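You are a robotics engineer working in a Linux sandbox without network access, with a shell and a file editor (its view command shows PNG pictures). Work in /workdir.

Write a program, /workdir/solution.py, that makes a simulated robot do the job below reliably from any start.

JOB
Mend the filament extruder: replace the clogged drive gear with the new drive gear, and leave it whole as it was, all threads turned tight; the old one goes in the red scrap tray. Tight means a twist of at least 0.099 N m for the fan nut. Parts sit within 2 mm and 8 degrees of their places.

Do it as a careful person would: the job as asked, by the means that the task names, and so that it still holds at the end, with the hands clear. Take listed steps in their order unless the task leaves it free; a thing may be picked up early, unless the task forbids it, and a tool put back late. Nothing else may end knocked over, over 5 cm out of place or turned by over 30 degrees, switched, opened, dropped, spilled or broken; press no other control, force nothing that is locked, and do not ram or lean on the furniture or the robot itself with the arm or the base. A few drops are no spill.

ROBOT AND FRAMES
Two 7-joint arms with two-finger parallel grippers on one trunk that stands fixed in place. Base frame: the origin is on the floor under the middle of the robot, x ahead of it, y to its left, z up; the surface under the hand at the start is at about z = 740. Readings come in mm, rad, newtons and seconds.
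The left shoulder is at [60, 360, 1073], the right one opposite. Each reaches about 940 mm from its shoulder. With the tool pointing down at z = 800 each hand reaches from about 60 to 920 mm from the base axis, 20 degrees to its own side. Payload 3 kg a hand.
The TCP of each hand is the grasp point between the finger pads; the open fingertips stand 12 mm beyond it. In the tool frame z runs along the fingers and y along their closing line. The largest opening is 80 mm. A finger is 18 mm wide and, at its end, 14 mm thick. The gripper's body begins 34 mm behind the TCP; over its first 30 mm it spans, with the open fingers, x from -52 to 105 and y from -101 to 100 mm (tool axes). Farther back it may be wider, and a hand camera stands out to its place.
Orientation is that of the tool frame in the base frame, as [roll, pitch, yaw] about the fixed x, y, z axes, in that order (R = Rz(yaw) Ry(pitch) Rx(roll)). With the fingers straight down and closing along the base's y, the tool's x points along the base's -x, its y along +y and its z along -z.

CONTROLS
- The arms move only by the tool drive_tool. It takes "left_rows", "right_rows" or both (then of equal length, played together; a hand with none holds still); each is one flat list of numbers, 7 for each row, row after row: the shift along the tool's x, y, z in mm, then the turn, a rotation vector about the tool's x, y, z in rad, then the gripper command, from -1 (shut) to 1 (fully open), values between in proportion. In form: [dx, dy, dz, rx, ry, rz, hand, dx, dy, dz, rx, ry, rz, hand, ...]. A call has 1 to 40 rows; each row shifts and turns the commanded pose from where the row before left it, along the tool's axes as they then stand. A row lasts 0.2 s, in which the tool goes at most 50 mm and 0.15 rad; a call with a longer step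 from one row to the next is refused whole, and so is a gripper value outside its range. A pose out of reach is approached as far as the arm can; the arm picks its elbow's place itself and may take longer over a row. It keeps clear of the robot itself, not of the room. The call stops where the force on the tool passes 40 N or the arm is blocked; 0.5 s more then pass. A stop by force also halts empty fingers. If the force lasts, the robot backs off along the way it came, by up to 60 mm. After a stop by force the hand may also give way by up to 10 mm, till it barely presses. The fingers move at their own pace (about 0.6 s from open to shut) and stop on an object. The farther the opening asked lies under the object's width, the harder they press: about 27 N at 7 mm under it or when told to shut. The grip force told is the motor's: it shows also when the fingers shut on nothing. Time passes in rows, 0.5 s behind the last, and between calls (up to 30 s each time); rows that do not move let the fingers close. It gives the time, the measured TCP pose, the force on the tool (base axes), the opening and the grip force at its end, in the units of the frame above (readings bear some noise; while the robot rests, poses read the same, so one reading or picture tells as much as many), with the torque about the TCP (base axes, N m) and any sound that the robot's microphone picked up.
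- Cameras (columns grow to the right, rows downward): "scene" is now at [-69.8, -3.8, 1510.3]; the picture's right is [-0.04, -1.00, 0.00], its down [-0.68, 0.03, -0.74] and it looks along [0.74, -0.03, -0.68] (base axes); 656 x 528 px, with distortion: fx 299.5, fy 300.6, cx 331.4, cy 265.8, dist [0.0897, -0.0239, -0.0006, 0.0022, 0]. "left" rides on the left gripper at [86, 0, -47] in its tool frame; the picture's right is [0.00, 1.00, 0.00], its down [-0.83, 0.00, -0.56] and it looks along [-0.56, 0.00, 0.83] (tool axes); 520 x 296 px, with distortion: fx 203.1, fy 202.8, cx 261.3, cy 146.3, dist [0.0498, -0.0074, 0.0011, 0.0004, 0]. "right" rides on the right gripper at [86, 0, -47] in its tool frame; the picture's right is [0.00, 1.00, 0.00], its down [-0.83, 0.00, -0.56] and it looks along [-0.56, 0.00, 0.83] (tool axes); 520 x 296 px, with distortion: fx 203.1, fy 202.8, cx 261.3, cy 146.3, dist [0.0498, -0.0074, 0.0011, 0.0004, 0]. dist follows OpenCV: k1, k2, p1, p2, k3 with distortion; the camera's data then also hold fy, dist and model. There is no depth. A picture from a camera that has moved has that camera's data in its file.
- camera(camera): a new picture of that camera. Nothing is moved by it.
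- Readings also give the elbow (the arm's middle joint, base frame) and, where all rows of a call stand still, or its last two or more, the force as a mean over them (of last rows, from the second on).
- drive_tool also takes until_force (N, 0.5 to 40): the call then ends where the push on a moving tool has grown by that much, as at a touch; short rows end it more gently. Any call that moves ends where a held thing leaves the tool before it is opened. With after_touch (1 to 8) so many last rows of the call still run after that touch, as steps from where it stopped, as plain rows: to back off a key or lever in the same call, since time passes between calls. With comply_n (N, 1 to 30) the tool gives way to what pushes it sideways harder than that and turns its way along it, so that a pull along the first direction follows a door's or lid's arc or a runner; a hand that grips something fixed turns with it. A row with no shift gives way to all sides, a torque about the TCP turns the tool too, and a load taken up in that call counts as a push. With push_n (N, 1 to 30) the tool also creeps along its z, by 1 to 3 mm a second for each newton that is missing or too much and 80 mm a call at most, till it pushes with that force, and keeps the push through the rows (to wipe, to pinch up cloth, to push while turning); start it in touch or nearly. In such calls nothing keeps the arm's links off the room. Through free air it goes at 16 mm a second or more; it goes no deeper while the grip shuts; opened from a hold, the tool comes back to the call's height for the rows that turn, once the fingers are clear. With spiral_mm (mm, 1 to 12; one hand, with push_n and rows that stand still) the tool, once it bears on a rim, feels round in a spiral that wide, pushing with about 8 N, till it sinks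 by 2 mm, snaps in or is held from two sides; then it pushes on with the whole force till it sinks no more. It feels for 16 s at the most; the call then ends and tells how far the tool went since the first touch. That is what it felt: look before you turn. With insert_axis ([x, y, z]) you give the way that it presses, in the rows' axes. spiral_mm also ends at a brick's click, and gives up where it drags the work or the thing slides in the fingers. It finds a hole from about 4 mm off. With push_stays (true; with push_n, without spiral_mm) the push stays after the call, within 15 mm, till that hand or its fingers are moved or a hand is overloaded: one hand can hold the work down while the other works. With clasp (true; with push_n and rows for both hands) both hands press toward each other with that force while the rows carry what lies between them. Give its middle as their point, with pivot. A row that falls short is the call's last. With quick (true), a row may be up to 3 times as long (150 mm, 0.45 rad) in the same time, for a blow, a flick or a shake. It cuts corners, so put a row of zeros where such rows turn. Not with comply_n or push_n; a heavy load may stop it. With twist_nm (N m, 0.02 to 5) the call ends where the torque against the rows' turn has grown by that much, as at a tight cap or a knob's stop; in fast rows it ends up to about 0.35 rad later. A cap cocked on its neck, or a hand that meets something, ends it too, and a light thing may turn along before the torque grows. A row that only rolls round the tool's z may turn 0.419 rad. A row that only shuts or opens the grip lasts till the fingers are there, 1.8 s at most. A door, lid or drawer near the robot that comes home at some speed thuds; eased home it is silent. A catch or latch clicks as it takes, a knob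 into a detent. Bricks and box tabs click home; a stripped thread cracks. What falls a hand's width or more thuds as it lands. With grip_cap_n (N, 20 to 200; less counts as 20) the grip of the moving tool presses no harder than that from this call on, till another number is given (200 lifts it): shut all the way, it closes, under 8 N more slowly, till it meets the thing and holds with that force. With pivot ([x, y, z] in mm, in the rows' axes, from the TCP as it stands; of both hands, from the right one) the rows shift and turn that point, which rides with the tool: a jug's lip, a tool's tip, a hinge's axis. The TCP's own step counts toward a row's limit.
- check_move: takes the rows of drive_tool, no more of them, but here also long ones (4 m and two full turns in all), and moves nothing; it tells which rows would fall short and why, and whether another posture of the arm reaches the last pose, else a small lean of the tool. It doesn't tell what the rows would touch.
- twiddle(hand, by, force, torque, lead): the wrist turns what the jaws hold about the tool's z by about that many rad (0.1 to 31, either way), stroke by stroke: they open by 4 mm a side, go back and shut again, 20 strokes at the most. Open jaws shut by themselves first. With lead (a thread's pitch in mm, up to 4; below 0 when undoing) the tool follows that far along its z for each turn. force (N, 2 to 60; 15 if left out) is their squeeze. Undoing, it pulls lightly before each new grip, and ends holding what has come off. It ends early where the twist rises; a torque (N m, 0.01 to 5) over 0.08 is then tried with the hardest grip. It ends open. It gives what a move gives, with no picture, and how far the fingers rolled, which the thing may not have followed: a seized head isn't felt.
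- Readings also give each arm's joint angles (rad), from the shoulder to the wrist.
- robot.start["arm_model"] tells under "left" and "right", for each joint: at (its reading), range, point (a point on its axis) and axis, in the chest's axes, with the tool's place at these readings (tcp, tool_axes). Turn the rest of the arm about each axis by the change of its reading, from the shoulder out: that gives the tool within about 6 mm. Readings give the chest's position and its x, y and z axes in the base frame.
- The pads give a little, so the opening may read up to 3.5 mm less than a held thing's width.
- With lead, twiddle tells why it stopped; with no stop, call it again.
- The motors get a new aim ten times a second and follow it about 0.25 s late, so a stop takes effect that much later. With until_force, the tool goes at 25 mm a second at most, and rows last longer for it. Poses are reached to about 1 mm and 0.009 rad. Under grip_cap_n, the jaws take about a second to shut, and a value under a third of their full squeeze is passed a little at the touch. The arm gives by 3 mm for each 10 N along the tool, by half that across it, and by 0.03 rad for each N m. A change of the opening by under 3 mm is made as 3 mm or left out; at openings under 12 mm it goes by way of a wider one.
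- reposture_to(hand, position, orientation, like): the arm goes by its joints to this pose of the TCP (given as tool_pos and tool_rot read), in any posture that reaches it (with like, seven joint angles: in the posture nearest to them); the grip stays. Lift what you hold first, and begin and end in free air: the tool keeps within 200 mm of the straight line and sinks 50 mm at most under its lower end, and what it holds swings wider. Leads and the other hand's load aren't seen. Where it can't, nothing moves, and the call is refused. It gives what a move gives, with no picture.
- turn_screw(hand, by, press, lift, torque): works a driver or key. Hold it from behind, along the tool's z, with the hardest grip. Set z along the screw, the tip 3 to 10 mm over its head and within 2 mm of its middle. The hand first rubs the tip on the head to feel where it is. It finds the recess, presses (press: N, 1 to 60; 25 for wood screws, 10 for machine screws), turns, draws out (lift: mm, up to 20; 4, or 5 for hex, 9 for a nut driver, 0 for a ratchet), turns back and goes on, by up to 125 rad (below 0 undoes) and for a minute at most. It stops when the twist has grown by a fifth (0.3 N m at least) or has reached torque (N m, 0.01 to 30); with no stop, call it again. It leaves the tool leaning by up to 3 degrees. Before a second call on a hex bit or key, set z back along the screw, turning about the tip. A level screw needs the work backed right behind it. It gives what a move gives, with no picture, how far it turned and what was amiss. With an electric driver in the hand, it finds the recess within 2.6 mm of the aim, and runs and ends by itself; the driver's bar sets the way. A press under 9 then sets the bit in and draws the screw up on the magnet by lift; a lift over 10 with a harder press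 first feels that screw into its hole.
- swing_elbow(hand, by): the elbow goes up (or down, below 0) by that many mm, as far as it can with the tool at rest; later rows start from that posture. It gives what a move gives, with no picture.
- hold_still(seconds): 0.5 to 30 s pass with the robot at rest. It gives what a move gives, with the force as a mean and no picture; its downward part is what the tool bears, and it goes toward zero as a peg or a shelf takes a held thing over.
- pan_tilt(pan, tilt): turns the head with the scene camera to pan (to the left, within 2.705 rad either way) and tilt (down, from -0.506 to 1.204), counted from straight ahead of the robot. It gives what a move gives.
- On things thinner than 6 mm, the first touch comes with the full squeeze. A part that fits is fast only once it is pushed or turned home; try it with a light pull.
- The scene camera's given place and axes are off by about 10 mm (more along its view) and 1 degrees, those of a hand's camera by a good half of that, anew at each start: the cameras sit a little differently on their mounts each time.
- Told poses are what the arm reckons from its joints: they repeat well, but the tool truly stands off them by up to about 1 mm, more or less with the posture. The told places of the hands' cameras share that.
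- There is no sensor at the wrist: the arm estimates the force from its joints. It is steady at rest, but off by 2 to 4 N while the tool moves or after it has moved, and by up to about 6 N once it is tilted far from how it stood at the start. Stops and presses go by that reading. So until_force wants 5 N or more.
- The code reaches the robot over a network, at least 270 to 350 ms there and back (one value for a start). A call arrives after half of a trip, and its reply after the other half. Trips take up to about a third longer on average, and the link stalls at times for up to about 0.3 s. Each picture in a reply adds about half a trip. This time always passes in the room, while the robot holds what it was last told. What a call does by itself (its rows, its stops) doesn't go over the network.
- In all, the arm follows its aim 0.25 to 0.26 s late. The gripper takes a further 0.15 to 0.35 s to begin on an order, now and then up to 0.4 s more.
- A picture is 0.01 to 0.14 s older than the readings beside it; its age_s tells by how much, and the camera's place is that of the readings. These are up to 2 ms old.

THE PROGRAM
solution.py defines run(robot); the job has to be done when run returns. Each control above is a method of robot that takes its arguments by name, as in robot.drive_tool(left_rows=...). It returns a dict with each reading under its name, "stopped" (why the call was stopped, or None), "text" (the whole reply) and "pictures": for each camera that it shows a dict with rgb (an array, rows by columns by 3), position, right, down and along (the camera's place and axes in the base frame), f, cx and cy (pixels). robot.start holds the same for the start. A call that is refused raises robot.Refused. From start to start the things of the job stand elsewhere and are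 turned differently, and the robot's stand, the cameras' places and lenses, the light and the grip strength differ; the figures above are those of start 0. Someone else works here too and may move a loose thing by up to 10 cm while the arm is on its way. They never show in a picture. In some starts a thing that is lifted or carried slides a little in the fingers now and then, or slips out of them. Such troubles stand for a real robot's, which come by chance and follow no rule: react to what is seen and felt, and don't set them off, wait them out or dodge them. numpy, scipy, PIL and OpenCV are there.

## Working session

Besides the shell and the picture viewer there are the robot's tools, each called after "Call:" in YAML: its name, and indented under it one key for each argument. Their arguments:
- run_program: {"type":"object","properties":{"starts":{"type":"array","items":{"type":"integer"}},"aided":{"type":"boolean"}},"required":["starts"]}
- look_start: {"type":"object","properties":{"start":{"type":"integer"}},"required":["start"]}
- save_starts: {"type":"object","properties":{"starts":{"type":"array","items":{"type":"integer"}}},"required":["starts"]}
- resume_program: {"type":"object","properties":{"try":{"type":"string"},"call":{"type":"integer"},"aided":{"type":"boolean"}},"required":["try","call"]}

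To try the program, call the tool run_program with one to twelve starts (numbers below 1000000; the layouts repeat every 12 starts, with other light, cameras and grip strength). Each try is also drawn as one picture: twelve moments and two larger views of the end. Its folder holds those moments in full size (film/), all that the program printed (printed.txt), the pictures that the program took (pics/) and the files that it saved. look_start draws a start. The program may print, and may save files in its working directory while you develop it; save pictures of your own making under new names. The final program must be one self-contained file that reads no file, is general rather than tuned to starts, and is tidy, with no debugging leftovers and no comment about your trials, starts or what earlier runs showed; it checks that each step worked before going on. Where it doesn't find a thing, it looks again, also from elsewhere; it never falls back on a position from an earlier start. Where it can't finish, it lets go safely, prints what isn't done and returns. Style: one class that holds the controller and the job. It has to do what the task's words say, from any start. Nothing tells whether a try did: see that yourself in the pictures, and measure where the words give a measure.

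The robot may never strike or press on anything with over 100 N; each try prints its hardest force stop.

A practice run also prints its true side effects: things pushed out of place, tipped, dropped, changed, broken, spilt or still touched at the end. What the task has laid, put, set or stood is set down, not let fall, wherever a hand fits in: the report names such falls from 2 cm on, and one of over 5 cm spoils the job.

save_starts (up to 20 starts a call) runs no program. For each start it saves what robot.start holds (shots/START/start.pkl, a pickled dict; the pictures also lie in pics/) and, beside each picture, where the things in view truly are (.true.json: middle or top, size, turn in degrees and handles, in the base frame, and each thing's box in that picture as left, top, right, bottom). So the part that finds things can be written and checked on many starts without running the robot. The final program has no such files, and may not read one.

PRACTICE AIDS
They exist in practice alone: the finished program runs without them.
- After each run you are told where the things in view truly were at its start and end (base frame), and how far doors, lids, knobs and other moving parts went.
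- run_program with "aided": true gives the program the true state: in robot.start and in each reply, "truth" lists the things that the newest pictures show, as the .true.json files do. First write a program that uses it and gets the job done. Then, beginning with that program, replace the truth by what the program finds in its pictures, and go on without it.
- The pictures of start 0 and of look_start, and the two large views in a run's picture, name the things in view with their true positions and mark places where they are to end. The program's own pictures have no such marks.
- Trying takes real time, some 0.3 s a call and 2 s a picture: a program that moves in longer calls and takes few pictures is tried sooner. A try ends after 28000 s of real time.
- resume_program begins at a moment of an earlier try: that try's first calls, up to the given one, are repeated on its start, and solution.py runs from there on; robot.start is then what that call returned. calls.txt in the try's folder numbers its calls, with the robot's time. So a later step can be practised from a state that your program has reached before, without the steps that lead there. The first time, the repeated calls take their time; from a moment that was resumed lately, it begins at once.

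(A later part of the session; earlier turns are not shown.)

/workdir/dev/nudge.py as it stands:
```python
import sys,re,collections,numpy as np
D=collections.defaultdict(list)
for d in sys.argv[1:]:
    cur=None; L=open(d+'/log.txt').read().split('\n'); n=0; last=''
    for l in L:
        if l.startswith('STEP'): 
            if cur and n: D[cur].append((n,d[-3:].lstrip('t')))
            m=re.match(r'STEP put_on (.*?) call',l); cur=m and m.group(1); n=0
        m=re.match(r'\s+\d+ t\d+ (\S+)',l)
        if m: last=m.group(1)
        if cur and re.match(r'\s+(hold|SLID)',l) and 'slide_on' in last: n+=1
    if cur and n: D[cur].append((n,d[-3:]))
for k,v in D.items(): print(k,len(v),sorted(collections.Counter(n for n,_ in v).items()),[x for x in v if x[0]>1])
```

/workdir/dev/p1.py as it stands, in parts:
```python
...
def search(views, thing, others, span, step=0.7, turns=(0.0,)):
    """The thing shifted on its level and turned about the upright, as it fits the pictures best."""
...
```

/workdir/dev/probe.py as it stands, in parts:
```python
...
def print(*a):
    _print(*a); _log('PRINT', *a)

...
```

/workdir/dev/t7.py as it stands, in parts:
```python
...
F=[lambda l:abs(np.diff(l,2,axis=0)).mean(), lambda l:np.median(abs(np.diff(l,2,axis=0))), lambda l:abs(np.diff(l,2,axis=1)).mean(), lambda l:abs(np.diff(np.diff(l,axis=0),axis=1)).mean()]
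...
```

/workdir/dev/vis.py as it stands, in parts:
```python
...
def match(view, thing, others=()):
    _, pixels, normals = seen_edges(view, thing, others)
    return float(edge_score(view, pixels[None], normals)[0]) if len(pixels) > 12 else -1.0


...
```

Call:
run_program:
  starts: [55,56,57,58,59,60,61,62,63,64,65,66]
  aided: true

```text
start 55: the program ran to its end; ended at 1699 s after 672 calls; force stops 0; side effects: ext worn was dropped, not set down; picture: runs/024_start55/film.png
truly, at the start (base frame, mm): new drive gear middle [674.0, -184.0, 758.0], turned -147.0 degrees; heat sink middle [715.0, 30.0, 816.0], turned -90.0 degrees; nylon spacer middle [730.0, 14.0, 827.0], turned -90.0 degrees; nylon spacer middle [699.0, 45.0, 827.0], turned -90.0 degrees; cooling fan middle [715.0, 30.0, 837.0], turned -90.0 degrees; fan guard middle [715.0, 30.0, 844.0], turned -90.0 degrees; fan nut middle [730.0, 14.0, 853.0], turned -90.0 degrees; fan nut middle [699.0, 45.0, 853.0], turned -90.0 degrees; red scrap tray top [785.0, -150.0, 752.0], turned -90.0 degrees; scrap tray middle [785.0, -150.0, 759.0], turned -90.0 degrees; extruder motor middle [690.0, 19.0, 801.0], turned -90.0 degrees; teal kit board middle [755.0, 30.0, 762.0], turned -90.0 degrees; extruder leaflet middle [1026.0, -238.0, 873.0], turned -91.0 degrees
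truly, at the end (base frame, mm): new drive gear middle [713.0, 30.0, 798.0], turned -79.0 degrees; heat sink middle [713.0, 29.0, 816.0], turned 90.0 degrees; nylon spacer middle [729.0, 14.0, 827.0], turned -90.0 degrees; nylon spacer middle [698.0, 46.0, 827.0], turned -110.0 degrees; cooling fan middle [714.0, 30.0, 837.0], turned -90.0 degrees; fan guard middle [714.0, 30.0, 844.0], turned -90.0 degrees; fan nut middle [729.0, 14.0, 853.0], turned -77.0 degrees; fan nut middle [698.0, 45.0, 853.0], turned 151.0 degrees; clogged drive gear middle [804.0, -178.0, 758.0], turned -151.0 degrees; red scrap tray top [783.0, -150.0, 752.0], turned -90.0 degrees
clogged gear: it slipped out of the fingers
heat sink: the spacer was moved and may be in the way
The extruder is mended.

start 56: the program ran to its end; ended at 1374 s after 658 calls; force stops 0; side effects: none; picture: runs/024_start56/film.png
truly, at the start (base frame, mm): new drive gear middle [659.0, 100.0, 758.0], turned -73.0 degrees; heat sink middle [715.0, 30.0, 816.0], turned -90.0 degrees; nylon spacer middle [730.0, 14.0, 827.0], turned -90.0 degrees; nylon spacer middle [699.0, 45.0, 827.0], turned -90.0 degrees; cooling fan middle [715.0, 30.0, 837.0], turned -90.0 degrees; fan guard middle [715.0, 30.0, 844.0], turned -90.0 degrees; fan nut middle [730.0, 14.0, 853.0], turned -90.0 degrees; fan nut middle [699.0, 45.0, 853.0], turned -90.0 degrees; red scrap tray top [794.0, -92.0, 752.0], turned 70.0 degrees; scrap tray middle [794.0, -92.0, 759.0], turned 70.0 degrees
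truly, at the end (base frame, mm): new drive gear middle [714.0, 30.0, 798.0], turned -29.0 degrees; heat sink middle [714.0, 30.0, 816.0], turned -90.0 degrees; nylon spacer middle [729.0, 14.0, 827.0], turned -94.0 degrees; nylon spacer middle [698.0, 46.0, 827.0], turned -95.0 degrees; cooling fan middle [714.0, 29.0, 837.0], turned 180.0 degrees; fan guard middle [714.0, 29.0, 844.0], turned -90.0 degrees; fan nut middle [729.0, 14.0, 853.0], turned -127.0 degrees; fan nut middle [698.0, 45.0, 853.0], turned 165.0 degrees; clogged drive gear middle [794.0, -93.0, 762.0], turned -134.0 degrees; red scrap tray top [793.0, -92.0, 752.0], turned 70.0 degrees
spacer: it slipped out of the fingers
fan: it slipped out of the fingers
fan: it slipped out of the fingers
fan: it slipped out of the fingers
The extruder is mended.

start 57: the program ran to its end; ended at 1469 s after 705 calls; force stops 0; side effects: none; picture: runs/024_start57/film.png
truly, at the start (base frame, mm): new drive gear middle [621.0, -3.0, 758.0], turned 160.0 degrees; heat sink middle [715.0, 130.0, 816.0], turned -90.0 degrees; nylon spacer middle [730.0, 114.0, 827.0], turned -90.0 degrees; nylon spacer middle [699.0, 145.0, 827.0], turned -90.0 degrees; cooling fan middle [715.0, 130.0, 837.0], turned -90.0 degrees; fan guard middle [715.0, 130.0, 844.0], turned -90.0 degrees; fan nut middle [730.0, 114.0, 853.0], turned -90.0 degrees; fan nut middle [699.0, 145.0, 853.0], turned -90.0 degrees; red scrap tray top [736.0, -22.0, 752.0], turned 92.0 degrees; extruder motor middle [690.0, 119.0, 801.0], turned -90.0 degrees; teal kit board middle [755.0, 130.0, 762.0], turned -90.0 degrees; scrap tray middle [736.0, -22.0, 759.0], turned 92.0 degrees
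truly, at the end (base frame, mm): new drive gear middle [714.0, 131.0, 798.0], turned -155.0 degrees; heat sink middle [714.0, 130.0, 816.0], turned 90.0 degrees; nylon spacer middle [730.0, 115.0, 827.0], turned -110.0 degrees; nylon spacer middle [699.0, 146.0, 827.0], turned -58.0 degrees; cooling fan middle [714.0, 131.0, 837.0], turned 90.0 degrees; fan guard middle [714.0, 130.0, 844.0], turned -91.0 degrees; fan nut middle [730.0, 115.0, 853.0], turned 127.0 degrees; fan nut middle [699.0, 146.0, 853.0], turned -77.0 degrees; clogged drive gear middle [736.0, -22.0, 762.0], turned -135.0 degrees; red scrap tray top [735.0, -22.0, 752.0], turned 92.0 degrees
fan nut: it slipped out of the fingers
heat sink: it slipped out of the fingers
spacer: it slipped out of the fingers
fan: it did not go on as it was held
fan: it slipped out of the fingers
fan nut: the fan nut was moved and may be in the way
fan nut: it slipped out of the fingers
The extruder is mended.

start 58: the program ran to its end; ended at 1793 s after 674 calls; force stops 0; side effects: none; picture: runs/024_start58/film.png
truly, at the start (base frame, mm): new drive gear middle [566.0, -53.0, 758.0], turned -118.0 degrees; heat sink middle [665.0, 30.0, 816.0], turned -90.0 degrees; nylon spacer middle [680.0, 14.0, 827.0], turned -90.0 degrees; nylon spacer middle [649.0, 45.0, 827.0], turned -90.0 degrees; cooling fan middle [665.0, 30.0, 837.0], turned -90.0 degrees; fan guard middle [665.0, 30.0, 844.0], turned -90.0 degrees; fan nut middle [680.0, 14.0, 853.0], turned -90.0 degrees; fan nut middle [649.0, 45.0, 853.0], turned -90.0 degrees; red scrap tray top [727.0, -100.0, 752.0], turned 165.0 degrees; scrap tray middle [727.0, -100.0, 759.0], turned 165.0 degrees; extruder motor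 middle [640.0, 19.0, 801.0], turned -90.0 degrees; teal kit board middle [705.0, 30.0, 762.0], turned -90.0 degrees
truly, at the end (base frame, mm): new drive gear middle [664.0, 29.0, 798.0], turned -72.0 degrees; heat sink middle [664.0, 29.0, 816.0], turned 90.0 degrees; nylon spacer middle [679.0, 14.0, 827.0], turned -71.0 degrees; nylon spacer middle [648.0, 45.0, 827.0], turned -90.0 degrees; cooling fan middle [664.0, 29.0, 837.0], turned 0.0 degrees; fan guard middle [664.0, 30.0, 844.0], turned -90.0 degrees; fan nut middle [680.0, 14.0, 853.0], turned -30.0 degrees; fan nut middle [649.0, 45.0, 853.0], turned 16.0 degrees; clogged drive gear middle [708.0, -96.0, 762.0], turned -66.0 degrees; red scrap tray top [726.0, -100.0, 752.0], turned 165.0 degrees
fan nut: it slipped out of the fingers
heat sink: it slipped out of the fingers
heat sink: the heat sink is not where it was
fan: it slipped out of the fingers
fan: it slipped out of the fingers
The extruder is mended.

start 59: the program ran to its end; ended at 1521 s after 649 calls; force stops 0; side effects: none; picture: runs/024_start59/film.png
truly, at the start (base frame, mm): new drive gear middle [637.0, 73.0, 758.0], turned -43.0 degrees; heat sink middle [715.0, 180.0, 816.0], turned -90.0 degrees; nylon spacer middle [730.0, 164.0, 827.0], turned -90.0 degrees; nylon spacer middle [699.0, 195.0, 827.0], turned -90.0 degrees; cooling fan middle [715.0, 180.0, 837.0], turned -90.0 degrees; fan guard middle [715.0, 180.0, 844.0], turned -90.0 degrees; fan nut middle [730.0, 164.0, 853.0], turned -90.0 degrees; fan nut middle [699.0, 195.0, 853.0], turned -90.0 degrees; clogged drive gear middle [715.0, 180.0, 799.0], turned -90.0 degrees; red scrap tray top [744.0, -21.0, 752.0], turned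 -45.0 degrees; scrap tray middle [744.0, -21.0, 759.0], turned -45.0 degrees; extruder motor middle [690.0, 169.0, 801.0], turned -90.0 degrees; teal kit board middle [755.0, 180.0, 762.0], turned -90.0 degrees
truly, at the end (base frame, mm): heat sink middle [714.0, 181.0, 816.0], turned 90.0 degrees; nylon spacer middle [698.0, 196.0, 827.0], turned 68.0 degrees; cooling fan middle [714.0, 180.0, 837.0], turned -90.0 degrees; fan guard middle [714.0, 180.0, 844.0], turned -91.0 degrees; fan nut middle [729.0, 165.0, 853.0], turned -41.0 degrees; fan nut middle [698.0, 196.0, 853.0], turned 3.0 degrees; clogged drive gear middle [743.0, -21.0, 762.0], turned -135.0 degrees; red scrap tray top [743.0, -21.0, 752.0], turned -45.0 degrees; extruder motor middle [689.0, 169.0, 801.0], turned -90.0 degrees
fan nut: it slipped out of the fingers
fan nut: it slipped out of the fingers
heat sink: it slipped out of the fingers
heat sink: it slipped out of the fingers
spacer: it slipped out of the fingers
The extruder is mended.

start 60: the program ran to its end; ended at 1052 s after 543 calls; force stops 0; side effects: none; picture: runs/024_start60/film.png
truly, at the start (base frame, mm): new drive gear middle [662.0, 105.0, 758.0], turned -27.0 degrees; heat sink middle [765.0, 130.0, 816.0], turned -90.0 degrees; nylon spacer middle [749.0, 145.0, 827.0], turned -90.0 degrees; cooling fan middle [765.0, 130.0, 837.0], turned -90.0 degrees; fan guard middle [765.0, 130.0, 844.0], turned -90.0 degrees; fan nut middle [780.0, 114.0, 853.0], turned -90.0 degrees; fan nut middle [749.0, 145.0, 853.0], turned -90.0 degrees; clogged drive gear middle [765.0, 130.0, 799.0], turned -90.0 degrees; red scrap tray top [809.0, -56.0, 752.0], turned 110.0 degrees; extruder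 motor middle [740.0, 119.0, 801.0], turned -90.0 degrees; scrap tray middle [809.0, -56.0, 759.0], turned 110.0 degrees; teal kit board middle [805.0, 130.0, 762.0], turned -90.0 degrees
truly, at the end (base frame, mm): new drive gear middle [762.0, 130.0, 798.0], turned 36.0 degrees; heat sink middle [763.0, 130.0, 816.0], turned -90.0 degrees; nylon spacer middle [778.0, 114.0, 827.0], turned -91.0 degrees; nylon spacer middle [747.0, 145.0, 827.0], turned -91.0 degrees; cooling fan middle [762.0, 130.0, 837.0], turned -90.0 degrees; fan guard middle [762.0, 129.0, 844.0], turned -90.0 degrees; fan nut middle [778.0, 114.0, 853.0], turned -4.0 degrees; fan nut middle [747.0, 145.0, 853.0], turned -40.0 degrees; clogged drive gear middle [799.0, -57.0, 762.0], turned -124.0 degrees; red scrap tray top [806.0, -56.0, 752.0], turned 110.0 degrees
clogged gear: it slipped out of the fingers
clogged gear: it slipped out of the fingers
The extruder is mended.

start 61: the program ran to its end; ended at 1323 s after 586 calls; force stops 0; side effects: none; picture: runs/024_start61/film.png
truly, at the start (base frame, mm): new drive gear middle [735.0, 122.0, 758.0], turned 157.0 degrees; heat sink middle [765.0, 30.0, 816.0], turned -90.0 degrees; nylon spacer middle [780.0, 14.0, 827.0], turned -90.0 degrees; nylon spacer middle [749.0, 45.0, 827.0], turned -90.0 degrees; cooling fan middle [765.0, 30.0, 837.0], turned -90.0 degrees; fan guard middle [765.0, 30.0, 844.0], turned -90.0 degrees; fan nut middle [780.0, 14.0, 853.0], turned -90.0 degrees; fan nut middle [749.0, 45.0, 853.0], turned -90.0 degrees; red scrap tray top [769.0, -177.0, 752.0], turned -134.0 degrees; scrap tray middle [769.0, -177.0, 759.0], turned -134.0 degrees; extruder motor middle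 [740.0, 19.0, 801.0], turned -90.0 degrees; teal kit board middle [805.0, 30.0, 762.0], turned -90.0 degrees
truly, at the end (base frame, mm): new drive gear middle [765.0, 30.0, 798.0], turned -157.0 degrees; heat sink middle [764.0, 30.0, 816.0], turned -90.0 degrees; nylon spacer middle [780.0, 14.0, 827.0], turned -90.0 degrees; nylon spacer middle [749.0, 46.0, 827.0], turned -100.0 degrees; cooling fan middle [765.0, 30.0, 837.0], turned 90.0 degrees; fan guard middle [765.0, 29.0, 844.0], turned -90.0 degrees; fan nut middle [780.0, 14.0, 853.0], turned 52.0 degrees; fan nut middle [759.0, 65.0, 756.0], turned -74.0 degrees; clogged drive gear middle [769.0, -178.0, 762.0], turned -136.0 degrees; red scrap tray top [769.0, -177.0, 752.0], turned -134.0 degrees
fan nut: it slipped out of the fingers
spacer: it slipped out of the fingers
fan: it slipped out of the fingers
fan nut: it did not go on as it was held
fan nut: it slipped out of the fingers
fan nut: the fingers met something on their way down
fan nut: the fingers did not shut on it
fan nut: the fingers met something on their way down
fan nut: the fingers met something on their way down
fan nut: the fingers did not shut on it
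fan nut: no hand can take it as it lies
fan nut: no hand can take it as it lies
fan nut: no hand can take it as it lies
Giving up: the fan nut keeps failing. Not done: put on fan nut.

start 62: the program ran to its end; ended at 1256 s after 603 calls; force stops 0; side effects: none; picture: runs/024_start62/film.png
truly, at the start (base frame, mm): new drive gear middle [616.0, -11.0, 758.0], turned -48.0 degrees; heat sink middle [715.0, -20.0, 816.0], turned -90.0 degrees; nylon spacer middle [730.0, -36.0, 827.0], turned -90.0 degrees; nylon spacer middle [699.0, -5.0, 827.0], turned -90.0 degrees; cooling fan middle [715.0, -20.0, 837.0], turned -90.0 degrees; fan guard middle [715.0, -20.0, 844.0], turned -90.0 degrees; fan nut middle [730.0, -36.0, 853.0], turned -90.0 degrees; fan nut middle [699.0, -5.0, 853.0], turned -90.0 degrees; red scrap tray top [706.0, -225.0, 752.0], turned -152.0 degrees; scrap tray middle [706.0, -225.0, 759.0], turned -152.0 degrees; extruder motor middle [690.0, -31.0, 801.0], turned -90.0 degrees; teal kit board middle [755.0, -20.0, 762.0], turned -90.0 degrees
truly, at the end (base frame, mm): new drive gear middle [714.0, -20.0, 798.0], turned -49.0 degrees; heat sink middle [714.0, -20.0, 816.0], turned -90.0 degrees; nylon spacer middle [729.0, -35.0, 827.0], turned -52.0 degrees; nylon spacer middle [699.0, -5.0, 827.0], turned -90.0 degrees; cooling fan middle [714.0, -21.0, 837.0], turned -90.0 degrees; fan guard middle [714.0, -20.0, 844.0], turned -90.0 degrees; fan nut middle [729.0, -36.0, 853.0], turned 14.0 degrees; fan nut middle [698.0, -5.0, 853.0], turned -11.0 degrees; clogged drive gear middle [705.0, -227.0, 762.0], turned -134.0 degrees; red scrap tray top [705.0, -225.0, 752.0], turned -152.0 degrees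; scrap tray middle [705.0, -225.0, 759.0], turned -152.0 degrees
fan nut: it slipped out of the fingers
spacer: it slipped out of the fingers
spacer: it slipped out of the fingers
The extruder is mended.

start 63: the program ran to its end; ended at 2117 s after 765 calls; force stops 0; side effects: none; picture: runs/024_start63/film.png
truly, at the start (base frame, mm): new drive gear middle [664.0, -64.0, 758.0], turned -164.0 degrees; heat sink middle [715.0, 30.0, 816.0], turned -90.0 degrees; nylon spacer middle [730.0, 14.0, 827.0], turned -90.0 degrees; nylon spacer middle [699.0, 45.0, 827.0], turned -90.0 degrees; cooling fan middle [715.0, 30.0, 837.0], turned -90.0 degrees; fan guard middle [715.0, 30.0, 844.0], turned -90.0 degrees; fan nut middle [730.0, 14.0, 853.0], turned -90.0 degrees; fan nut middle [699.0, 45.0, 853.0], turned -90.0 degrees; red scrap tray top [746.0, -99.0, 752.0], turned -125.0 degrees; extruder motor middle [690.0, 19.0, 801.0], turned -90.0 degrees; teal kit board middle [755.0, 30.0, 762.0], turned -90.0 degrees
truly, at the end (base frame, mm): new drive gear middle [713.0, 30.0, 798.0], turned -143.0 degrees; heat sink middle [713.0, 30.0, 816.0], turned -90.0 degrees; nylon spacer middle [728.0, 14.0, 827.0], turned -90.0 degrees; nylon spacer middle [698.0, 46.0, 827.0], turned -92.0 degrees; cooling fan middle [713.0, 30.0, 837.0], turned -90.0 degrees; fan guard middle [713.0, 30.0, 844.0], turned -90.0 degrees; fan nut middle [729.0, 14.0, 853.0], turned -179.0 degrees; fan nut middle [698.0, 46.0, 853.0], turned 21.0 degrees; clogged drive gear middle [739.0, -96.0, 762.0], turned -90.0 degrees; red scrap tray top [744.0, -99.0, 752.0], turned -125.0 degrees
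heat sink: it slipped out of the fingers
spacer: the fan guard was moved and may be in the way
fan nut: it slipped out of the fingers
fan nut: it slipped out of the fingers
The extruder is mended.

start 64: the program ran to its end; ended at 1072 s after 552 calls; force stops 0; side effects: none; picture: runs/024_start64/film.png
truly, at the start (base frame, mm): new drive gear middle [566.0, -12.0, 758.0], turned -110.0 degrees; heat sink middle [665.0, 130.0, 816.0], turned -90.0 degrees; nylon spacer middle [680.0, 114.0, 827.0], turned -90.0 degrees; nylon spacer middle [649.0, 145.0, 827.0], turned -90.0 degrees; cooling fan middle [665.0, 130.0, 837.0], turned -90.0 degrees; fan guard middle [665.0, 130.0, 844.0], turned -90.0 degrees; fan nut middle [680.0, 114.0, 853.0], turned -90.0 degrees; fan nut middle [649.0, 145.0, 853.0], turned -90.0 degrees; red scrap tray top [664.0, -77.0, 752.0], turned 52.0 degrees; scrap tray middle [664.0, -77.0, 759.0], turned 52.0 degrees; extruder motor middle [640.0, 119.0, 801.0], turned -90.0 degrees; teal kit board middle [705.0, 130.0, 762.0], turned -90.0 degrees
truly, at the end (base frame, mm): heat sink middle [663.0, 130.0, 816.0], turned -90.0 degrees; nylon spacer middle [648.0, 146.0, 827.0], turned 64.0 degrees; cooling fan middle [663.0, 131.0, 837.0], turned -90.0 degrees; fan guard middle [663.0, 130.0, 844.0], turned -90.0 degrees; fan nut middle [679.0, 115.0, 853.0], turned -142.0 degrees; fan nut middle [648.0, 146.0, 853.0], turned -142.0 degrees; clogged drive gear middle [662.0, -77.0, 762.0], turned -135.0 degrees; red scrap tray top [663.0, -77.0, 752.0], turned 52.0 degrees; extruder motor middle [638.0, 119.0, 801.0], turned -90.0 degrees
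spacer: it slipped out of the fingers
spacer: it slipped out of the fingers
The extruder is mended.

start 65: the program ran to its end; ended at 1023 s after 518 calls; force stops 0; side effects: none; picture: runs/024_start65/film.png
truly, at the start (base frame, mm): new drive gear middle [648.0, -102.0, 758.0], turned 151.0 degrees; heat sink middle [715.0, 80.0, 816.0], turned -90.0 degrees; nylon spacer middle [730.0, 64.0, 827.0], turned -90.0 degrees; nylon spacer middle [699.0, 95.0, 827.0], turned -90.0 degrees; cooling fan middle [715.0, 80.0, 837.0], turned -90.0 degrees; fan guard middle [715.0, 80.0, 844.0], turned -90.0 degrees; fan nut middle [730.0, 64.0, 853.0], turned -90.0 degrees; fan nut middle [699.0, 95.0, 853.0], turned -90.0 degrees; red scrap tray top [785.0, -100.0, 752.0], turned -90.0 degrees; scrap tray middle [785.0, -100.0, 759.0], turned -90.0 degrees; extruder motor middle [690.0, 69.0, 801.0], turned -90.0 degrees; teal kit board middle [755.0, 80.0, 762.0], turned -90.0 degrees; red patch lead middle [851.0, 527.0, 742.0]
truly, at the end (base frame, mm): new drive gear middle [715.0, 80.0, 798.0], turned -166.0 degrees; heat sink middle [715.0, 80.0, 816.0], turned -91.0 degrees; nylon spacer middle [730.0, 65.0, 827.0], turned -11.0 degrees; nylon spacer middle [699.0, 96.0, 827.0], turned -92.0 degrees; cooling fan middle [714.0, 80.0, 837.0], turned -90.0 degrees; fan guard middle [714.0, 80.0, 844.0], turned -91.0 degrees; fan nut middle [730.0, 65.0, 853.0], turned -36.0 degrees; fan nut middle [699.0, 96.0, 853.0], turned 107.0 degrees; clogged drive gear middle [785.0, -101.0, 762.0], turned -135.0 degrees; red scrap tray top [784.0, -100.0, 752.0], turned -90.0 degrees
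fan nut: it slipped out of the fingers
fan: it slipped out of the fingers
The extruder is mended.

start 66: the program ran to its end; ended at 1776 s after 794 calls; force stops 0; side effects: none; picture: runs/024_start66/film.png
truly, at the start (base frame, mm): new drive gear middle [620.0, -147.0, 758.0], turned 153.0 degrees; heat sink middle [715.0, 30.0, 816.0], turned -90.0 degrees; nylon spacer middle [730.0, 14.0, 827.0], turned -90.0 degrees; nylon spacer middle [699.0, 45.0, 827.0], turned -90.0 degrees; cooling fan middle [715.0, 30.0, 837.0], turned -90.0 degrees; fan guard middle [715.0, 30.0, 844.0], turned -90.0 degrees; fan nut middle [730.0, 14.0, 853.0], turned -90.0 degrees; fan nut middle [699.0, 45.0, 853.0], turned -90.0 degrees; red scrap tray top [825.0, 21.0, 752.0], turned -65.0 degrees; extruder motor middle [690.0, 19.0, 801.0], turned -90.0 degrees
truly, at the end (base frame, mm): new drive gear middle [714.0, 30.0, 798.0], turned 113.0 degrees; heat sink middle [714.0, 29.0, 816.0], turned 90.0 degrees; nylon spacer middle [730.0, 14.0, 827.0], turned -88.0 degrees; nylon spacer middle [699.0, 45.0, 827.0], turned -89.0 degrees; cooling fan middle [714.0, 30.0, 837.0], turned -90.0 degrees; fan guard middle [714.0, 30.0, 844.0], turned -90.0 degrees; fan nut middle [730.0, 14.0, 853.0], turned 4.0 degrees; fan nut middle [699.0, 45.0, 853.0], turned 0.0 degrees; clogged drive gear middle [827.0, 19.0, 762.0], turned -180.0 degrees; red scrap tray top [824.0, 21.0, 752.0], turned -65.0 degrees
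fan nut: it does not come off its stud
fan: it slipped out of the fingers
heat sink: it slipped out of the fingers
new gear: it slipped out of the fingers
heat sink: it slipped out of the fingers
The extruder is mended.
```

```bash
cd /workdir/runs; awk '/STEP take_off fan nut/{c++} c>=1' 024_start66/log.txt | grep -v " look " | awk '/PRINT fan nut: it does not/{print; exit} {print}' | grep -E "STEP|PRINT|unscrew.go|approach|grasp|sight" | tail -48 | cut -c1-150 | sed -e 's/take_off.//;s/fetch.//' | tail -44
```

```text
  105 t227 unscrew.go l [699.6, 45.7, 867.2] F [-1.3, -4.0, -0.2] g 15.1 27.3 q7 1.452 
  106 t228 unscrew.go l [699.6, 45.9, 865.9] F [-1.2, -3.9, 0.5] g 15.1 27.0 q7 1.449 
  110 t235 stroke.grasp.set_fingers l [699.6, 46.1, 864.7] F [-1.6, 0.0, -0.5] g 15.1 26.7 q7 -3.028 
  112 t240 unscrew.go l [699.9, 45.8, 867.7] F [-1.4, 0.0, -1.9] g 15.1 27.2 q7 1.445 
  113 t242 unscrew.go l [699.8, 46.0, 874.2] F [-1.7, -0.9, -3.3] g 15.1 26.9 q7 1.445 
  114 t243 unscrew.go l [699.9, 46.0, 881.0] F [-1.0, -0.9, -2.8] g 15.1 26.7 q7 1.445 
    sight fan nut pos [-79.54 219.04   0.  ] axis [-0. -0.  1.] yaw 0.00 score 0.59 n 80 tint 0.93 TRUE d [0.2 0.4 0.5] yaw -141.0 tilt 0 z [748.0, 76
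STEP fan nut call 121 t 255.0 cpu 19
  122 t260 unscrew.approach.travel l [728.8, 15.8, 890.5] F [-2.1, 0.4, -1.3] g 25.1 0.0 q7 -2.908 
  124 t262 unscrew.approach.go l [730.0, 15.3, 874.9] F [-1.3, -0.9, -0.7] g 25.1 0.2 q7 -2.902 
  125 t264 unscrew.approach.go l [730.3, 15.0, 860.7] F [-1.2, -0.9, 1.3] g 25.1 0.0 q7 -2.892 
  129 t269 stroke.grasp.set_fingers l [730.2, 14.5, 861.2] F [-0.4, -0.2, -0.2] g 15.0 27.1 q7 -3.367 
  134 t279 stroke.grasp.set_fingers l [730.3, 14.7, 862.0] F [0.1, -1.8, 0.2] g 14.8 27.0 q7 -3.089 
  139 t290 stroke.grasp.set_fingers l [730.8, 13.8, 861.6] F [-0.4, -1.4, -2.1] g 15.1 26.6 q7 -3.093 
  144 t301 stroke.grasp.set_fingers l [729.9, 14.8, 862.7] F [-1.7, -2.1, -1.3] g 15.2 27.1 q7 -3.087 
  149 t311 stroke.grasp.set_fingers l [729.8, 15.0, 863.1] F [-3.5, -1.5, 0.0] g 15.1 27.5 q7 -3.094 
  154 t322 stroke.grasp.set_fingers l [730.1, 14.9, 863.5] F [-0.6, 0.3, -0.5] g 14.8 27.2 q7 -3.098 
  156 t326 unscrew.go l [730.6, 15.0, 864.4] F [-0.1, -2.6, -6.2] g 14.8 27.3 q7 1.527 
  157 t328 unscrew.go l [730.6, 15.0, 864.4] F [-1.3, -2.3, -7.5] g 14.8 27.0 q7 1.534 
  161 t335 stroke.grasp.set_fingers l [730.5, 14.0, 863.6] F [-0.3, 0.2, -0.2] g 15.1 27.1 q7 -3.096 
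  163 t340 unscrew.go l [729.8, 14.0, 864.5] F [0.1, -1.9, -6.0] g 15.1 26.4 q7 1.522 
  164 t341 unscrew.go l [729.8, 14.0, 864.5] F [-0.9, -1.4, -7.1] g 15.1 27.0 q7 1.522 
  168 t349 stroke.grasp.set_fingers l [729.7, 14.9, 864.3] F [-1.8, -0.3, -1.2] g 15.2 26.6 q7 -3.096 
  170 t353 unscrew.go l [730.2, 14.8, 866.9] F [-1.2, -0.8, -0.6] g 15.2 27.1 q7 1.518 
  171 t355 unscrew.go l [730.1, 15.1, 866.1] F [-1.7, -1.2, 0.0] g 15.2 26.9 q7 1.518 
  175 t362 stroke.grasp.set_fingers l [729.7, 14.1, 864.7] F [-1.0, -0.2, 0.3] g 15.0 27.1 q7 -3.077 
  177 t366 unscrew.go l [729.9, 14.4, 867.0] F [-0.1, 0.6, 0.1] g 15.0 27.2 q7 1.508 
  178 t368 unscrew.go l [729.7, 14.4, 865.7] F [-0.6, 0.6, 0.7] g 15.0 26.9 q7 1.517 
  182 t375 stroke.grasp.set_fingers l [730.0, 14.7, 864.8] F [-2.1, -0.8, -0.5] g 14.8 26.4 q7 -3.079 
  184 t379 unscrew.go l [729.9, 14.7, 867.3] F [-0.5, -2.1, -0.8] g 14.8 26.8 q7 1.515 
  185 t380 unscrew.go l [729.8, 14.6, 865.2] F [-0.6, -2.0, 0.2] g 14.8 27.7 q7 1.515 
  189 t388 stroke.grasp.set_fingers l [730.0, 15.2, 864.8] F [-2.6, -1.0, -0.8] g 15.1 27.2 q7 -3.087 
  191 t392 unscrew.go l [730.7, 15.0, 867.4] F [-1.7, -0.5, -2.5] g 15.1 26.9 q7 1.52 
  192 t393 unscrew.go l [730.8, 14.7, 866.1] F [-1.9, -0.8, -1.8] g 15.1 27.3 q7 1.52 
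  196 t400 stroke.grasp.set_fingers l [730.3, 14.4, 865.0] F [-1.6, -2.0, -0.9] g 15.1 27.1 q7 -3.086 
  198 t405 unscrew.go l [730.0, 14.5, 867.2] F [-1.4, 0.0, -2.1] g 15.1 27.2 q7 1.52 
  199 t406 unscrew.go l [730.2, 14.4, 866.3] F [-0.8, 0.3, -1.4] g 15.1 27.2 q7 1.52 
  203 t413 stroke.grasp.set_fingers l [730.4, 14.5, 864.7] F [-1.6, -1.5, -0.2] g 15.1 27.3 q7 -3.098 
  205 t418 unscrew.go l [730.3, 14.6, 867.2] F [-1.4, 0.1, -1.5] g 15.1 27.2 q7 1.524 
  206 t419 unscrew.go l [730.3, 14.5, 865.6] F [-1.5, 0.5, -0.7] g 15.1 27.1 q7 1.524 
  210 t426 stroke.grasp.set_fingers l [729.7, 14.7, 865.7] F [-0.5, 0.1, -0.8] g 14.8 27.1 q7 -3.086 
  212 t430 unscrew.go l [730.3, 14.8, 867.9] F [-0.7, -1.5, -2.0] g 14.8 27.0 q7 1.513 
  213 t432 unscrew.go l [730.0, 14.9, 866.8] F [-0.8, -1.5, -1.0] g 14.8 27.4 q7 1.52 
PRINT fan nut: it does not come off its stud
```

```bash
cd /workdir/runs; grep -E "STEP|PRINT|ODD |INJECT|recog|SLID|sight fan nut|>>" 024_start61/log.txt | awk '/STEP put_on fan nut/{c++} c>=2' | cut -c1-185 | head -44; python ../dev/nudge.py 024_start*
```

```text
STEP put_on fan nut call 441 t 926.6 cpu 95
    sight fan nut pos [-34.69 108.31   0.  ] axis [ 0. -0.  1.] yaw 0.00 score 0.65 n 80 tint 0.71 TRUE d [-0.4  1.3  0.4] yaw -88.0 tilt 0 z [748.0, 761.0]
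    sight fan nut pos [-35.16 107.56   0.  ] axis [ 0. -0.  1.] yaw 0.00 score 0.58 n 85 tint 0.92 TRUE d [-0.5  0.7 -0.1] yaw -88.0 tilt 0 z [748.0, 761.0]
  454 t957 put_on.slide_on.go l [780.4, 14.1, 864.6] F [0.2, -0.7, 3.8] g 15.1 26.3 q7 1.625 >> stopped in row 4 (left hand): the force on the tool changed by as much as was asked; the 
  496 t1065 put_on.put_on.screw_down l [779.8, 14.1, 862.8] F [0.3, -1.3, 1.0] g 24.8 0.0 q7 1.6 >> fingers rolled: 0.017 | strokes: 2 | stopped: the twist at the wrist rose to the torq
STEP put_on fan nut call 505 t 1076.8 cpu 96
ODD fan nut left axis [-0.15 -0.43  0.89] stance [-20.17  58.98  16.05   1.23  -0.19   0.07] lean 0.20 bite [-4. -0.  9.] cost 0.13 drop 0.9 release axis z 1.00 aside 0
    sight fan nut pos [-19.44  63.7    0.94] axis [-0.07 -0.46  0.89] yaw -0.10 score 0.36 n 72 tint 0.95 TRUE d [0.6 0.6 1.7] yaw 0.0 tilt 90 z [748.0, 765.0]
  509 t1086 pick.approach.go l [746.1, 86.7, 775.6] F [0.5, -2.8, 4.6] g 23.9 0.0 q7 1.491 >> stopped in row 4 (left hand): the force on the tool changed by as much as was asked; the co
PRINT fan nut: the fingers met something on their way down
STEP put_on fan nut call 514 t 1096.3 cpu 97
ODD fan nut left axis [-0.07 -0.46  0.89] stance [-18.55  69.82  15.83  -1.71  -0.2    0.03] lean -0.20 bite [-7.  0. 11.] cost 0.37 drop 1.7 release axis z 0.97 aside 0
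    sight fan nut pos [-19.1   66.35   0.94] axis [-0.14 -0.44  0.89] yaw -0.27 score 0.32 n 90 tint 0.93 TRUE d [ 0.2 -2.1  1.6] yaw 0.0 tilt 90 z [748.0, 765.0]
PRINT fan nut: the fingers did not shut on it
STEP find fan nut call 521 t 1110.8 cpu 98
    recog fan nut pos [-22.37  37.1    5.5 ] axis [-0.35  0.82  0.46] yaw -2.70 score 0.50 n 165 tint 0.96 TRUE d [-0.   1.4 -0. ] yaw -166.0 tilt 60 z [744.0, 768.0]
STEP put_on fan nut call 527 t 1123.9 cpu 103
ODD fan nut left axis [-0.35  0.82  0.46] stance [-30.27  47.92  16.77  -0.79  -0.3   -0.3 ] lean -0.42 bite [-4. -0. 11.] cost 0.40 drop 0.0 release axis z 0.94 aside 14
    sight fan nut pos [-20.53  38.74   5.5 ] axis [-0.51  0.73  0.46] yaw -2.49 score 0.69 n 70 tint 1.00 TRUE d [-0.8  0.3 -0.6] yaw -166.0 tilt 60 z [744.0, 768.0]
PRINT fan nut: the fingers met something on their way down
STEP put_on fan nut call 536 t 1151.4 cpu 107
ODD fan nut left axis [-0.51  0.73  0.46] stance [-20.48  50.99  16.52   1.18  -0.42   0.17] lean 0.45 bite [ 4.  0. 11.] cost 2.49 drop 3.8 release axis z 0.25 aside 14
    sight fan nut pos [-22.69  37.2    5.5 ] axis [-0.34  0.82  0.46] yaw -2.72 score 0.39 n 89 tint 0.96 TRUE d [ 0.4  1.2 -0.7] yaw -166.0 tilt 60 z [744.0, 768.0]
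  540 t1166 pick.approach.go l [733.6, 86.2, 778.9] F [1.0, -1.2, 0.6] g 52.9 0.3 q7 0.995 >> stopped in row 3 (left hand): the force on the tool changed by as much as was asked; the co
PRINT fan nut: the fingers met something on their way down
STEP put_on fan nut call 545 t 1177.0 cpu 113
ODD fan nut left axis [-0.34  0.82  0.46] stance [-27.84  49.82  16.77  -1.18  -0.39  -0.16] lean -0.42 bite [-4. -0. 11.] cost 0.10 drop 0.0 release axis z 1.00 aside 28
    sight fan nut pos [-22.74  37.91   5.5 ] axis [-0.32  0.83  0.46] yaw -2.73 score 0.63 n 74 tint 1.00 TRUE d [-0.   1.2 -0.6] yaw -166.0 tilt 60 z [744.0, 768.0]
PRINT fan nut: the fingers did not shut on it
STEP find fan nut call 552 t 1201.5 cpu 123
    recog fan nut pos [-10.93  32.5    3.68] axis [0.84 0.32 0.45] yaw 1.95 score 0.39 n 163 tint 0.98 TRUE d [0.5 1.  1.6] yaw -74.0 tilt 60 z [744.0, 767.0]
STEP put_on fan nut call 558 t 1213.3 cpu 129
PRINT fan nut: no hand can take it as it lies
STEP find fan nut call 559 t 1230.2 cpu 138
    recog fan nut pos [-11.4   33.08   4.33] axis [0.85 0.29 0.44] yaw 1.87 score 0.39 n 163 tint 0.99 TRUE d [0.7 0.5 1. ] yaw -74.0 tilt 60 z [744.0, 767.0]
STEP put_on fan nut call 567 t 1243.8 cpu 144
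PRINT fan nut: no hand can take it as it lies
STEP find fan nut call 568 t 1261.3 cpu 154
    recog fan nut pos [-5.04 34.81  0.  ] axis [0. 0. 1.] yaw 0.00 score 0.38 n 134 tint 0.95 TRUE d [-0.5  0.8  2. ] yaw -74.0 tilt 60 z [744.0, 767.0]
STEP put_on fan nut call 576 t 1274.3 cpu 161
PRINT fan nut: no hand can take it as it lies
STEP find fan nut call 577 t 1297.9 cpu 177
    recog fan nut pos [-11.02  32.64   3.76] axis [0.84 0.31 0.45] yaw 1.88 score 0.40 n 164 tint 0.98 TRUE d [0.3 0.6 1.5] yaw -74.0 tilt 60 z [744.0, 767.0]
PRINT Giving up: the fan nut keeps failing. Not done: put on fan nut.
new gear 12 [(1, 10), (2, 1), (3, 1)] [(2, '62'), (3, '66')]
heat sink 12 [(1, 12)] []
spacer 24 [(1, 20), (2, 2), (3, 1), (4, 1)] [(4, '57'), (2, '61'), (3, '63'), (2, '65')]
fan 11 [(1, 9), (2, 2)] [(2, '55'), (2, '64')]
fan guard 12 [(1, 10), (3, 2)] [(3, '58'), (3, '59')]
fan nut 24 [(1, 23), (5, 1)] [(5, '57')]
```

```bash
cd /workdir/runs; grep -E "STEP|PRINT|ODD |INJECT|recog|other|EXAMINE|SLID|GONE" 024_start61/log.txt | awk '/call 505 t/{exit} {print}' | tail -22 | cut -c1-185; cat > ../dev/lift.py <<'E'
import sys,re,numpy as np
out=[]
for d in sys.argv[1:]:
    L=[l for l in open(d+'/log.txt') if re.match(r'\s+\d+ t\d+ ',l)]
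    for a,b,c in zip(L,L[1:],L[2:]):
        if 'roll' in a.split()[2] and b.split()[2].endswith('unscrew.go'):
            z=lambda l:float(re.search(r'\[(.*?)\]',l).group(1).split(',')[2]); F=lambda l:float(re.search(r'F \[(.*?)\]',l).group(1).split(',')[2])
            out.append((round(z(b)-z(a),1),round(F(b)-F(a),1),round(F(b),1),z(c)-z(b)>3))
out=np.array(out); print(len(out))
for dz in np.unique(out[:,0]):
    o=out[out[:,0]==dz]; print(dz,len(o),'dF',o[:,1].min(),o[:,1].max(),'F',o[:,2].min(),o[:,2].max(),'went on',int(o[:,3].sum()))
E
python ../dev/lift.py 019_start* 021_start* 023_start* 024_start*
```

```text
    EXAMINE fan [20.19 77.75 -0.  ] call 365 cpu 23 span 18.0 slant -0.71 -0.013 0.0 worth 1.39
    recog fan pos [16.5  75.82 -0.  ] axis [0. 0. 1.] yaw -0.01 score 0.68 n 604 tint 0.98 TRUE d [0.3 0.3 0.3] yaw -91.0 tilt 0 z [748.0, 758.0]
      other fan pos [16.5  75.82 10.  ] axis [-0. -0. -1.] yaw 1.56 score 0.52 n 604 tint 0.98 TRUE d [0.3 0.3 0.3] yaw -91.0 tilt 0 z [748.0, 758.0]
      other fan pos [16.49 75.82 10.  ] axis [-0. -0. -1.] yaw -0.01 score 0.52 n 604 tint 0.98 TRUE d [0.3 0.3 0.3] yaw -91.0 tilt 0 z [748.0, 758.0]
STEP put_on fan call 365 t 740.0 cpu 64
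ODD fan left axis [0. 0. 1.] stance [16.59 86.82 14.   -1.58  0.    0.  ] lean 0.00 bite [-11.   0.   9.] cost 0.00 drop 0.0 release axis z 1.00 aside 0
    EXAMINE fan [ 39.71 170.67  -0.  ] call 383 cpu 21 span 18.0 slant -0.69 -0.01 0.0 worth 1.41
    recog fan pos [ 39.8  170.65  -0.  ] axis [ 0. -0.  1.] yaw 1.17 score 0.70 n 604 tint 0.98 TRUE d [ 0.1  0.8 -0.2] yaw 67.0 tilt 0 z [748.0, 758.0]
      other fan pos [ 39.79 170.65  10.  ] axis [-0.  0. -1.] yaw 1.17 score 0.55 n 604 tint 0.98 TRUE d [ 0.1  0.8 -0.2] yaw 67.0 tilt 0 z [748.0, 758.0]
      other fan pos [ 39.79 170.65  10.  ] axis [-0.  0. -1.] yaw 1.17 score 0.55 n 604 tint 0.98 TRUE d [ 0.1  0.8 -0.2] yaw 67.0 tilt 0 z [748.0, 758.0]
STEP put_on fan guard call 402 t 853.2 cpu 87
STEP put_on fan nut call 421 t 885.2 cpu 88
    SLID fan nut d [ 0.   -0.01 -0.36] score 0.19 n 58 TRUE shift [ 0.7 -0.1  0.9] tilt 0
PRINT fan nut: it did not go on as it was held
INJECT fan nut at [-35.34 108.29  79.49] lean 0.00
PRINT fan nut: it slipped out of the fingers
STEP find fan nut call 435 t 916.3 cpu 89
    EXAMINE fan nut [-31.17 108.54   0.  ] call 441 cpu 6 span 11.925163229078308 slant -0.715 -0.002 0.0 worth 1.29
    recog fan nut pos [-34.88 107.84   0.  ] axis [0. 0. 1.] yaw 0.00 score 0.68 n 149 tint 0.89 TRUE d [-0.6  0.4 -0.2] yaw -88.0 tilt 0 z [748.0, 761.0]
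      other fan nut pos [-31.23 103.42   2.06] axis [-0.29  0.33  0.9 ] yaw -2.51 score 0.49 n 148 tint 0.84 TRUE d [-2.5  2.8 -1.6] yaw -88.0 tilt 0 z [748.0, 761.0]
      other fan nut pos [-35.01 107.91  13.21] axis [ 0.26  0.07 -0.96] yaw 1.52 score 0.45 n 215 tint 0.91 TRUE d [-2.1 -0.1 -1.2] yaw -88.0 tilt 0 z [748.0, 761.0]
STEP put_on fan nut call 441 t 926.6 cpu 95
309
-0.2 1 dF -4.4 -4.4 F -2.9 -2.9 went on 0
-0.1 4 dF -7.1 -5.4 F -8.4 -3.8 went on 0
0.0 95 dF -7.5 -3.3 F -9.5 -0.3 went on 0
0.1 54 dF -7.7 -3.1 F -7.9 -0.2 went on 0
0.2 2 dF -7.3 -5.8 F -5.2 -3.2 went on 0
0.3 2 dF -7.1 -6.1 F -7.5 -4.8 went on 0
0.8 1 dF -2.5 -2.5 F 0.0 0.0 went on 0
0.9 1 dF -3.6 -3.6 F -0.8 -0.8 went on 0
1.4 1 dF -2.4 -2.4 F 0.8 0.8 went on 0
1.5 5 dF -3.6 -1.2 F -2.8 1.0 went on 0
1.6 4 dF -3.7 -1.5 F -1.8 1.7 went on 0
1.7 11 dF -4.6 -1.4 F -2.0 0.5 went on 0
1.8 11 dF -3.5 -0.3 F -2.7 1.8 went on 0
1.9 15 dF -5.2 -2.1 F -2.2 1.4 went on 0
2.0 7 dF -2.6 -0.3 F -2.5 0.6 went on 0
2.1 14 dF -3.4 -0.5 F -3.4 2.3 went on 0
2.2 4 dF -3.9 -0.2 F -3.7 -1.4 went on 2
2.3 9 dF -2.2 0.4 F -0.8 0.9 went on 9
2.4 6 dF -5.2 0.1 F -3.0 0.9 went on 6
2.5 18 dF -2.3 1.0 F -3.2 1.8 went on 18
2.6 5 dF -3.5 -0.4 F -1.9 0.2 went on 5
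2.7 7 dF -1.8 0.2 F -2.0 1.5 went on 7
2.8 7 dF -3.8 -0.3 F -1.2 0.5 went on 7
2.9 8 dF -1.6 1.5 F -1.7 1.3 went on 8
3.0 7 dF -3.4 0.8 F -2.7 1.0 went on 7
3.1 3 dF -0.3 0.8 F -1.1 3.2 went on 3
3.2 3 dF -1.1 -0.6 F -1.5 0.4 went on 3
3.3 3 dF -0.7 0.0 F -0.9 0.8 went on 3
3.4 1 dF -2.4 -2.4 F -1.3 -1.3 went on 1
```

```bash
cd /workdir/dev; ls; cat mk.sh; wc -l p1.py p2.py; grep -n "2\.2" p2.py
```

```text
base.py
bias.py
cal.pkl
crop.py
dv.py
ed.py
inj.py
ld.py
lift.py
mk.sh
mock.py
model.pkl
mont.py
nudge.py
old
p1.py
p2.py
picl.py
plan.py
plan2.py
plan3.py
plan4.py
probe.py
rec.py
st.py
t1.py
t2.py
t3.py
t4.py
t5.py
t6.py
t7.py
t8.py
vis.py
x1.py
zoom.py
#!/bin/bash
cd /workdir/dev; if [ "$1" = final ]; then cat p1.py p2.py > ../solution.py; else cat p1.py p2.py probe.py $1 > ../solution.py; fi; python -m py_compile ../solution.py && wc -l ../solution.py
  490 p1.py
  839 p2.py
 1329 total
530:        if not self.go(goal, 25, until_force=10) or self.tool().pos[2] > goal.pos[2] + 2.2:
588:                if self.tool().pos[2] - before.pos[2] > 2.2:
```

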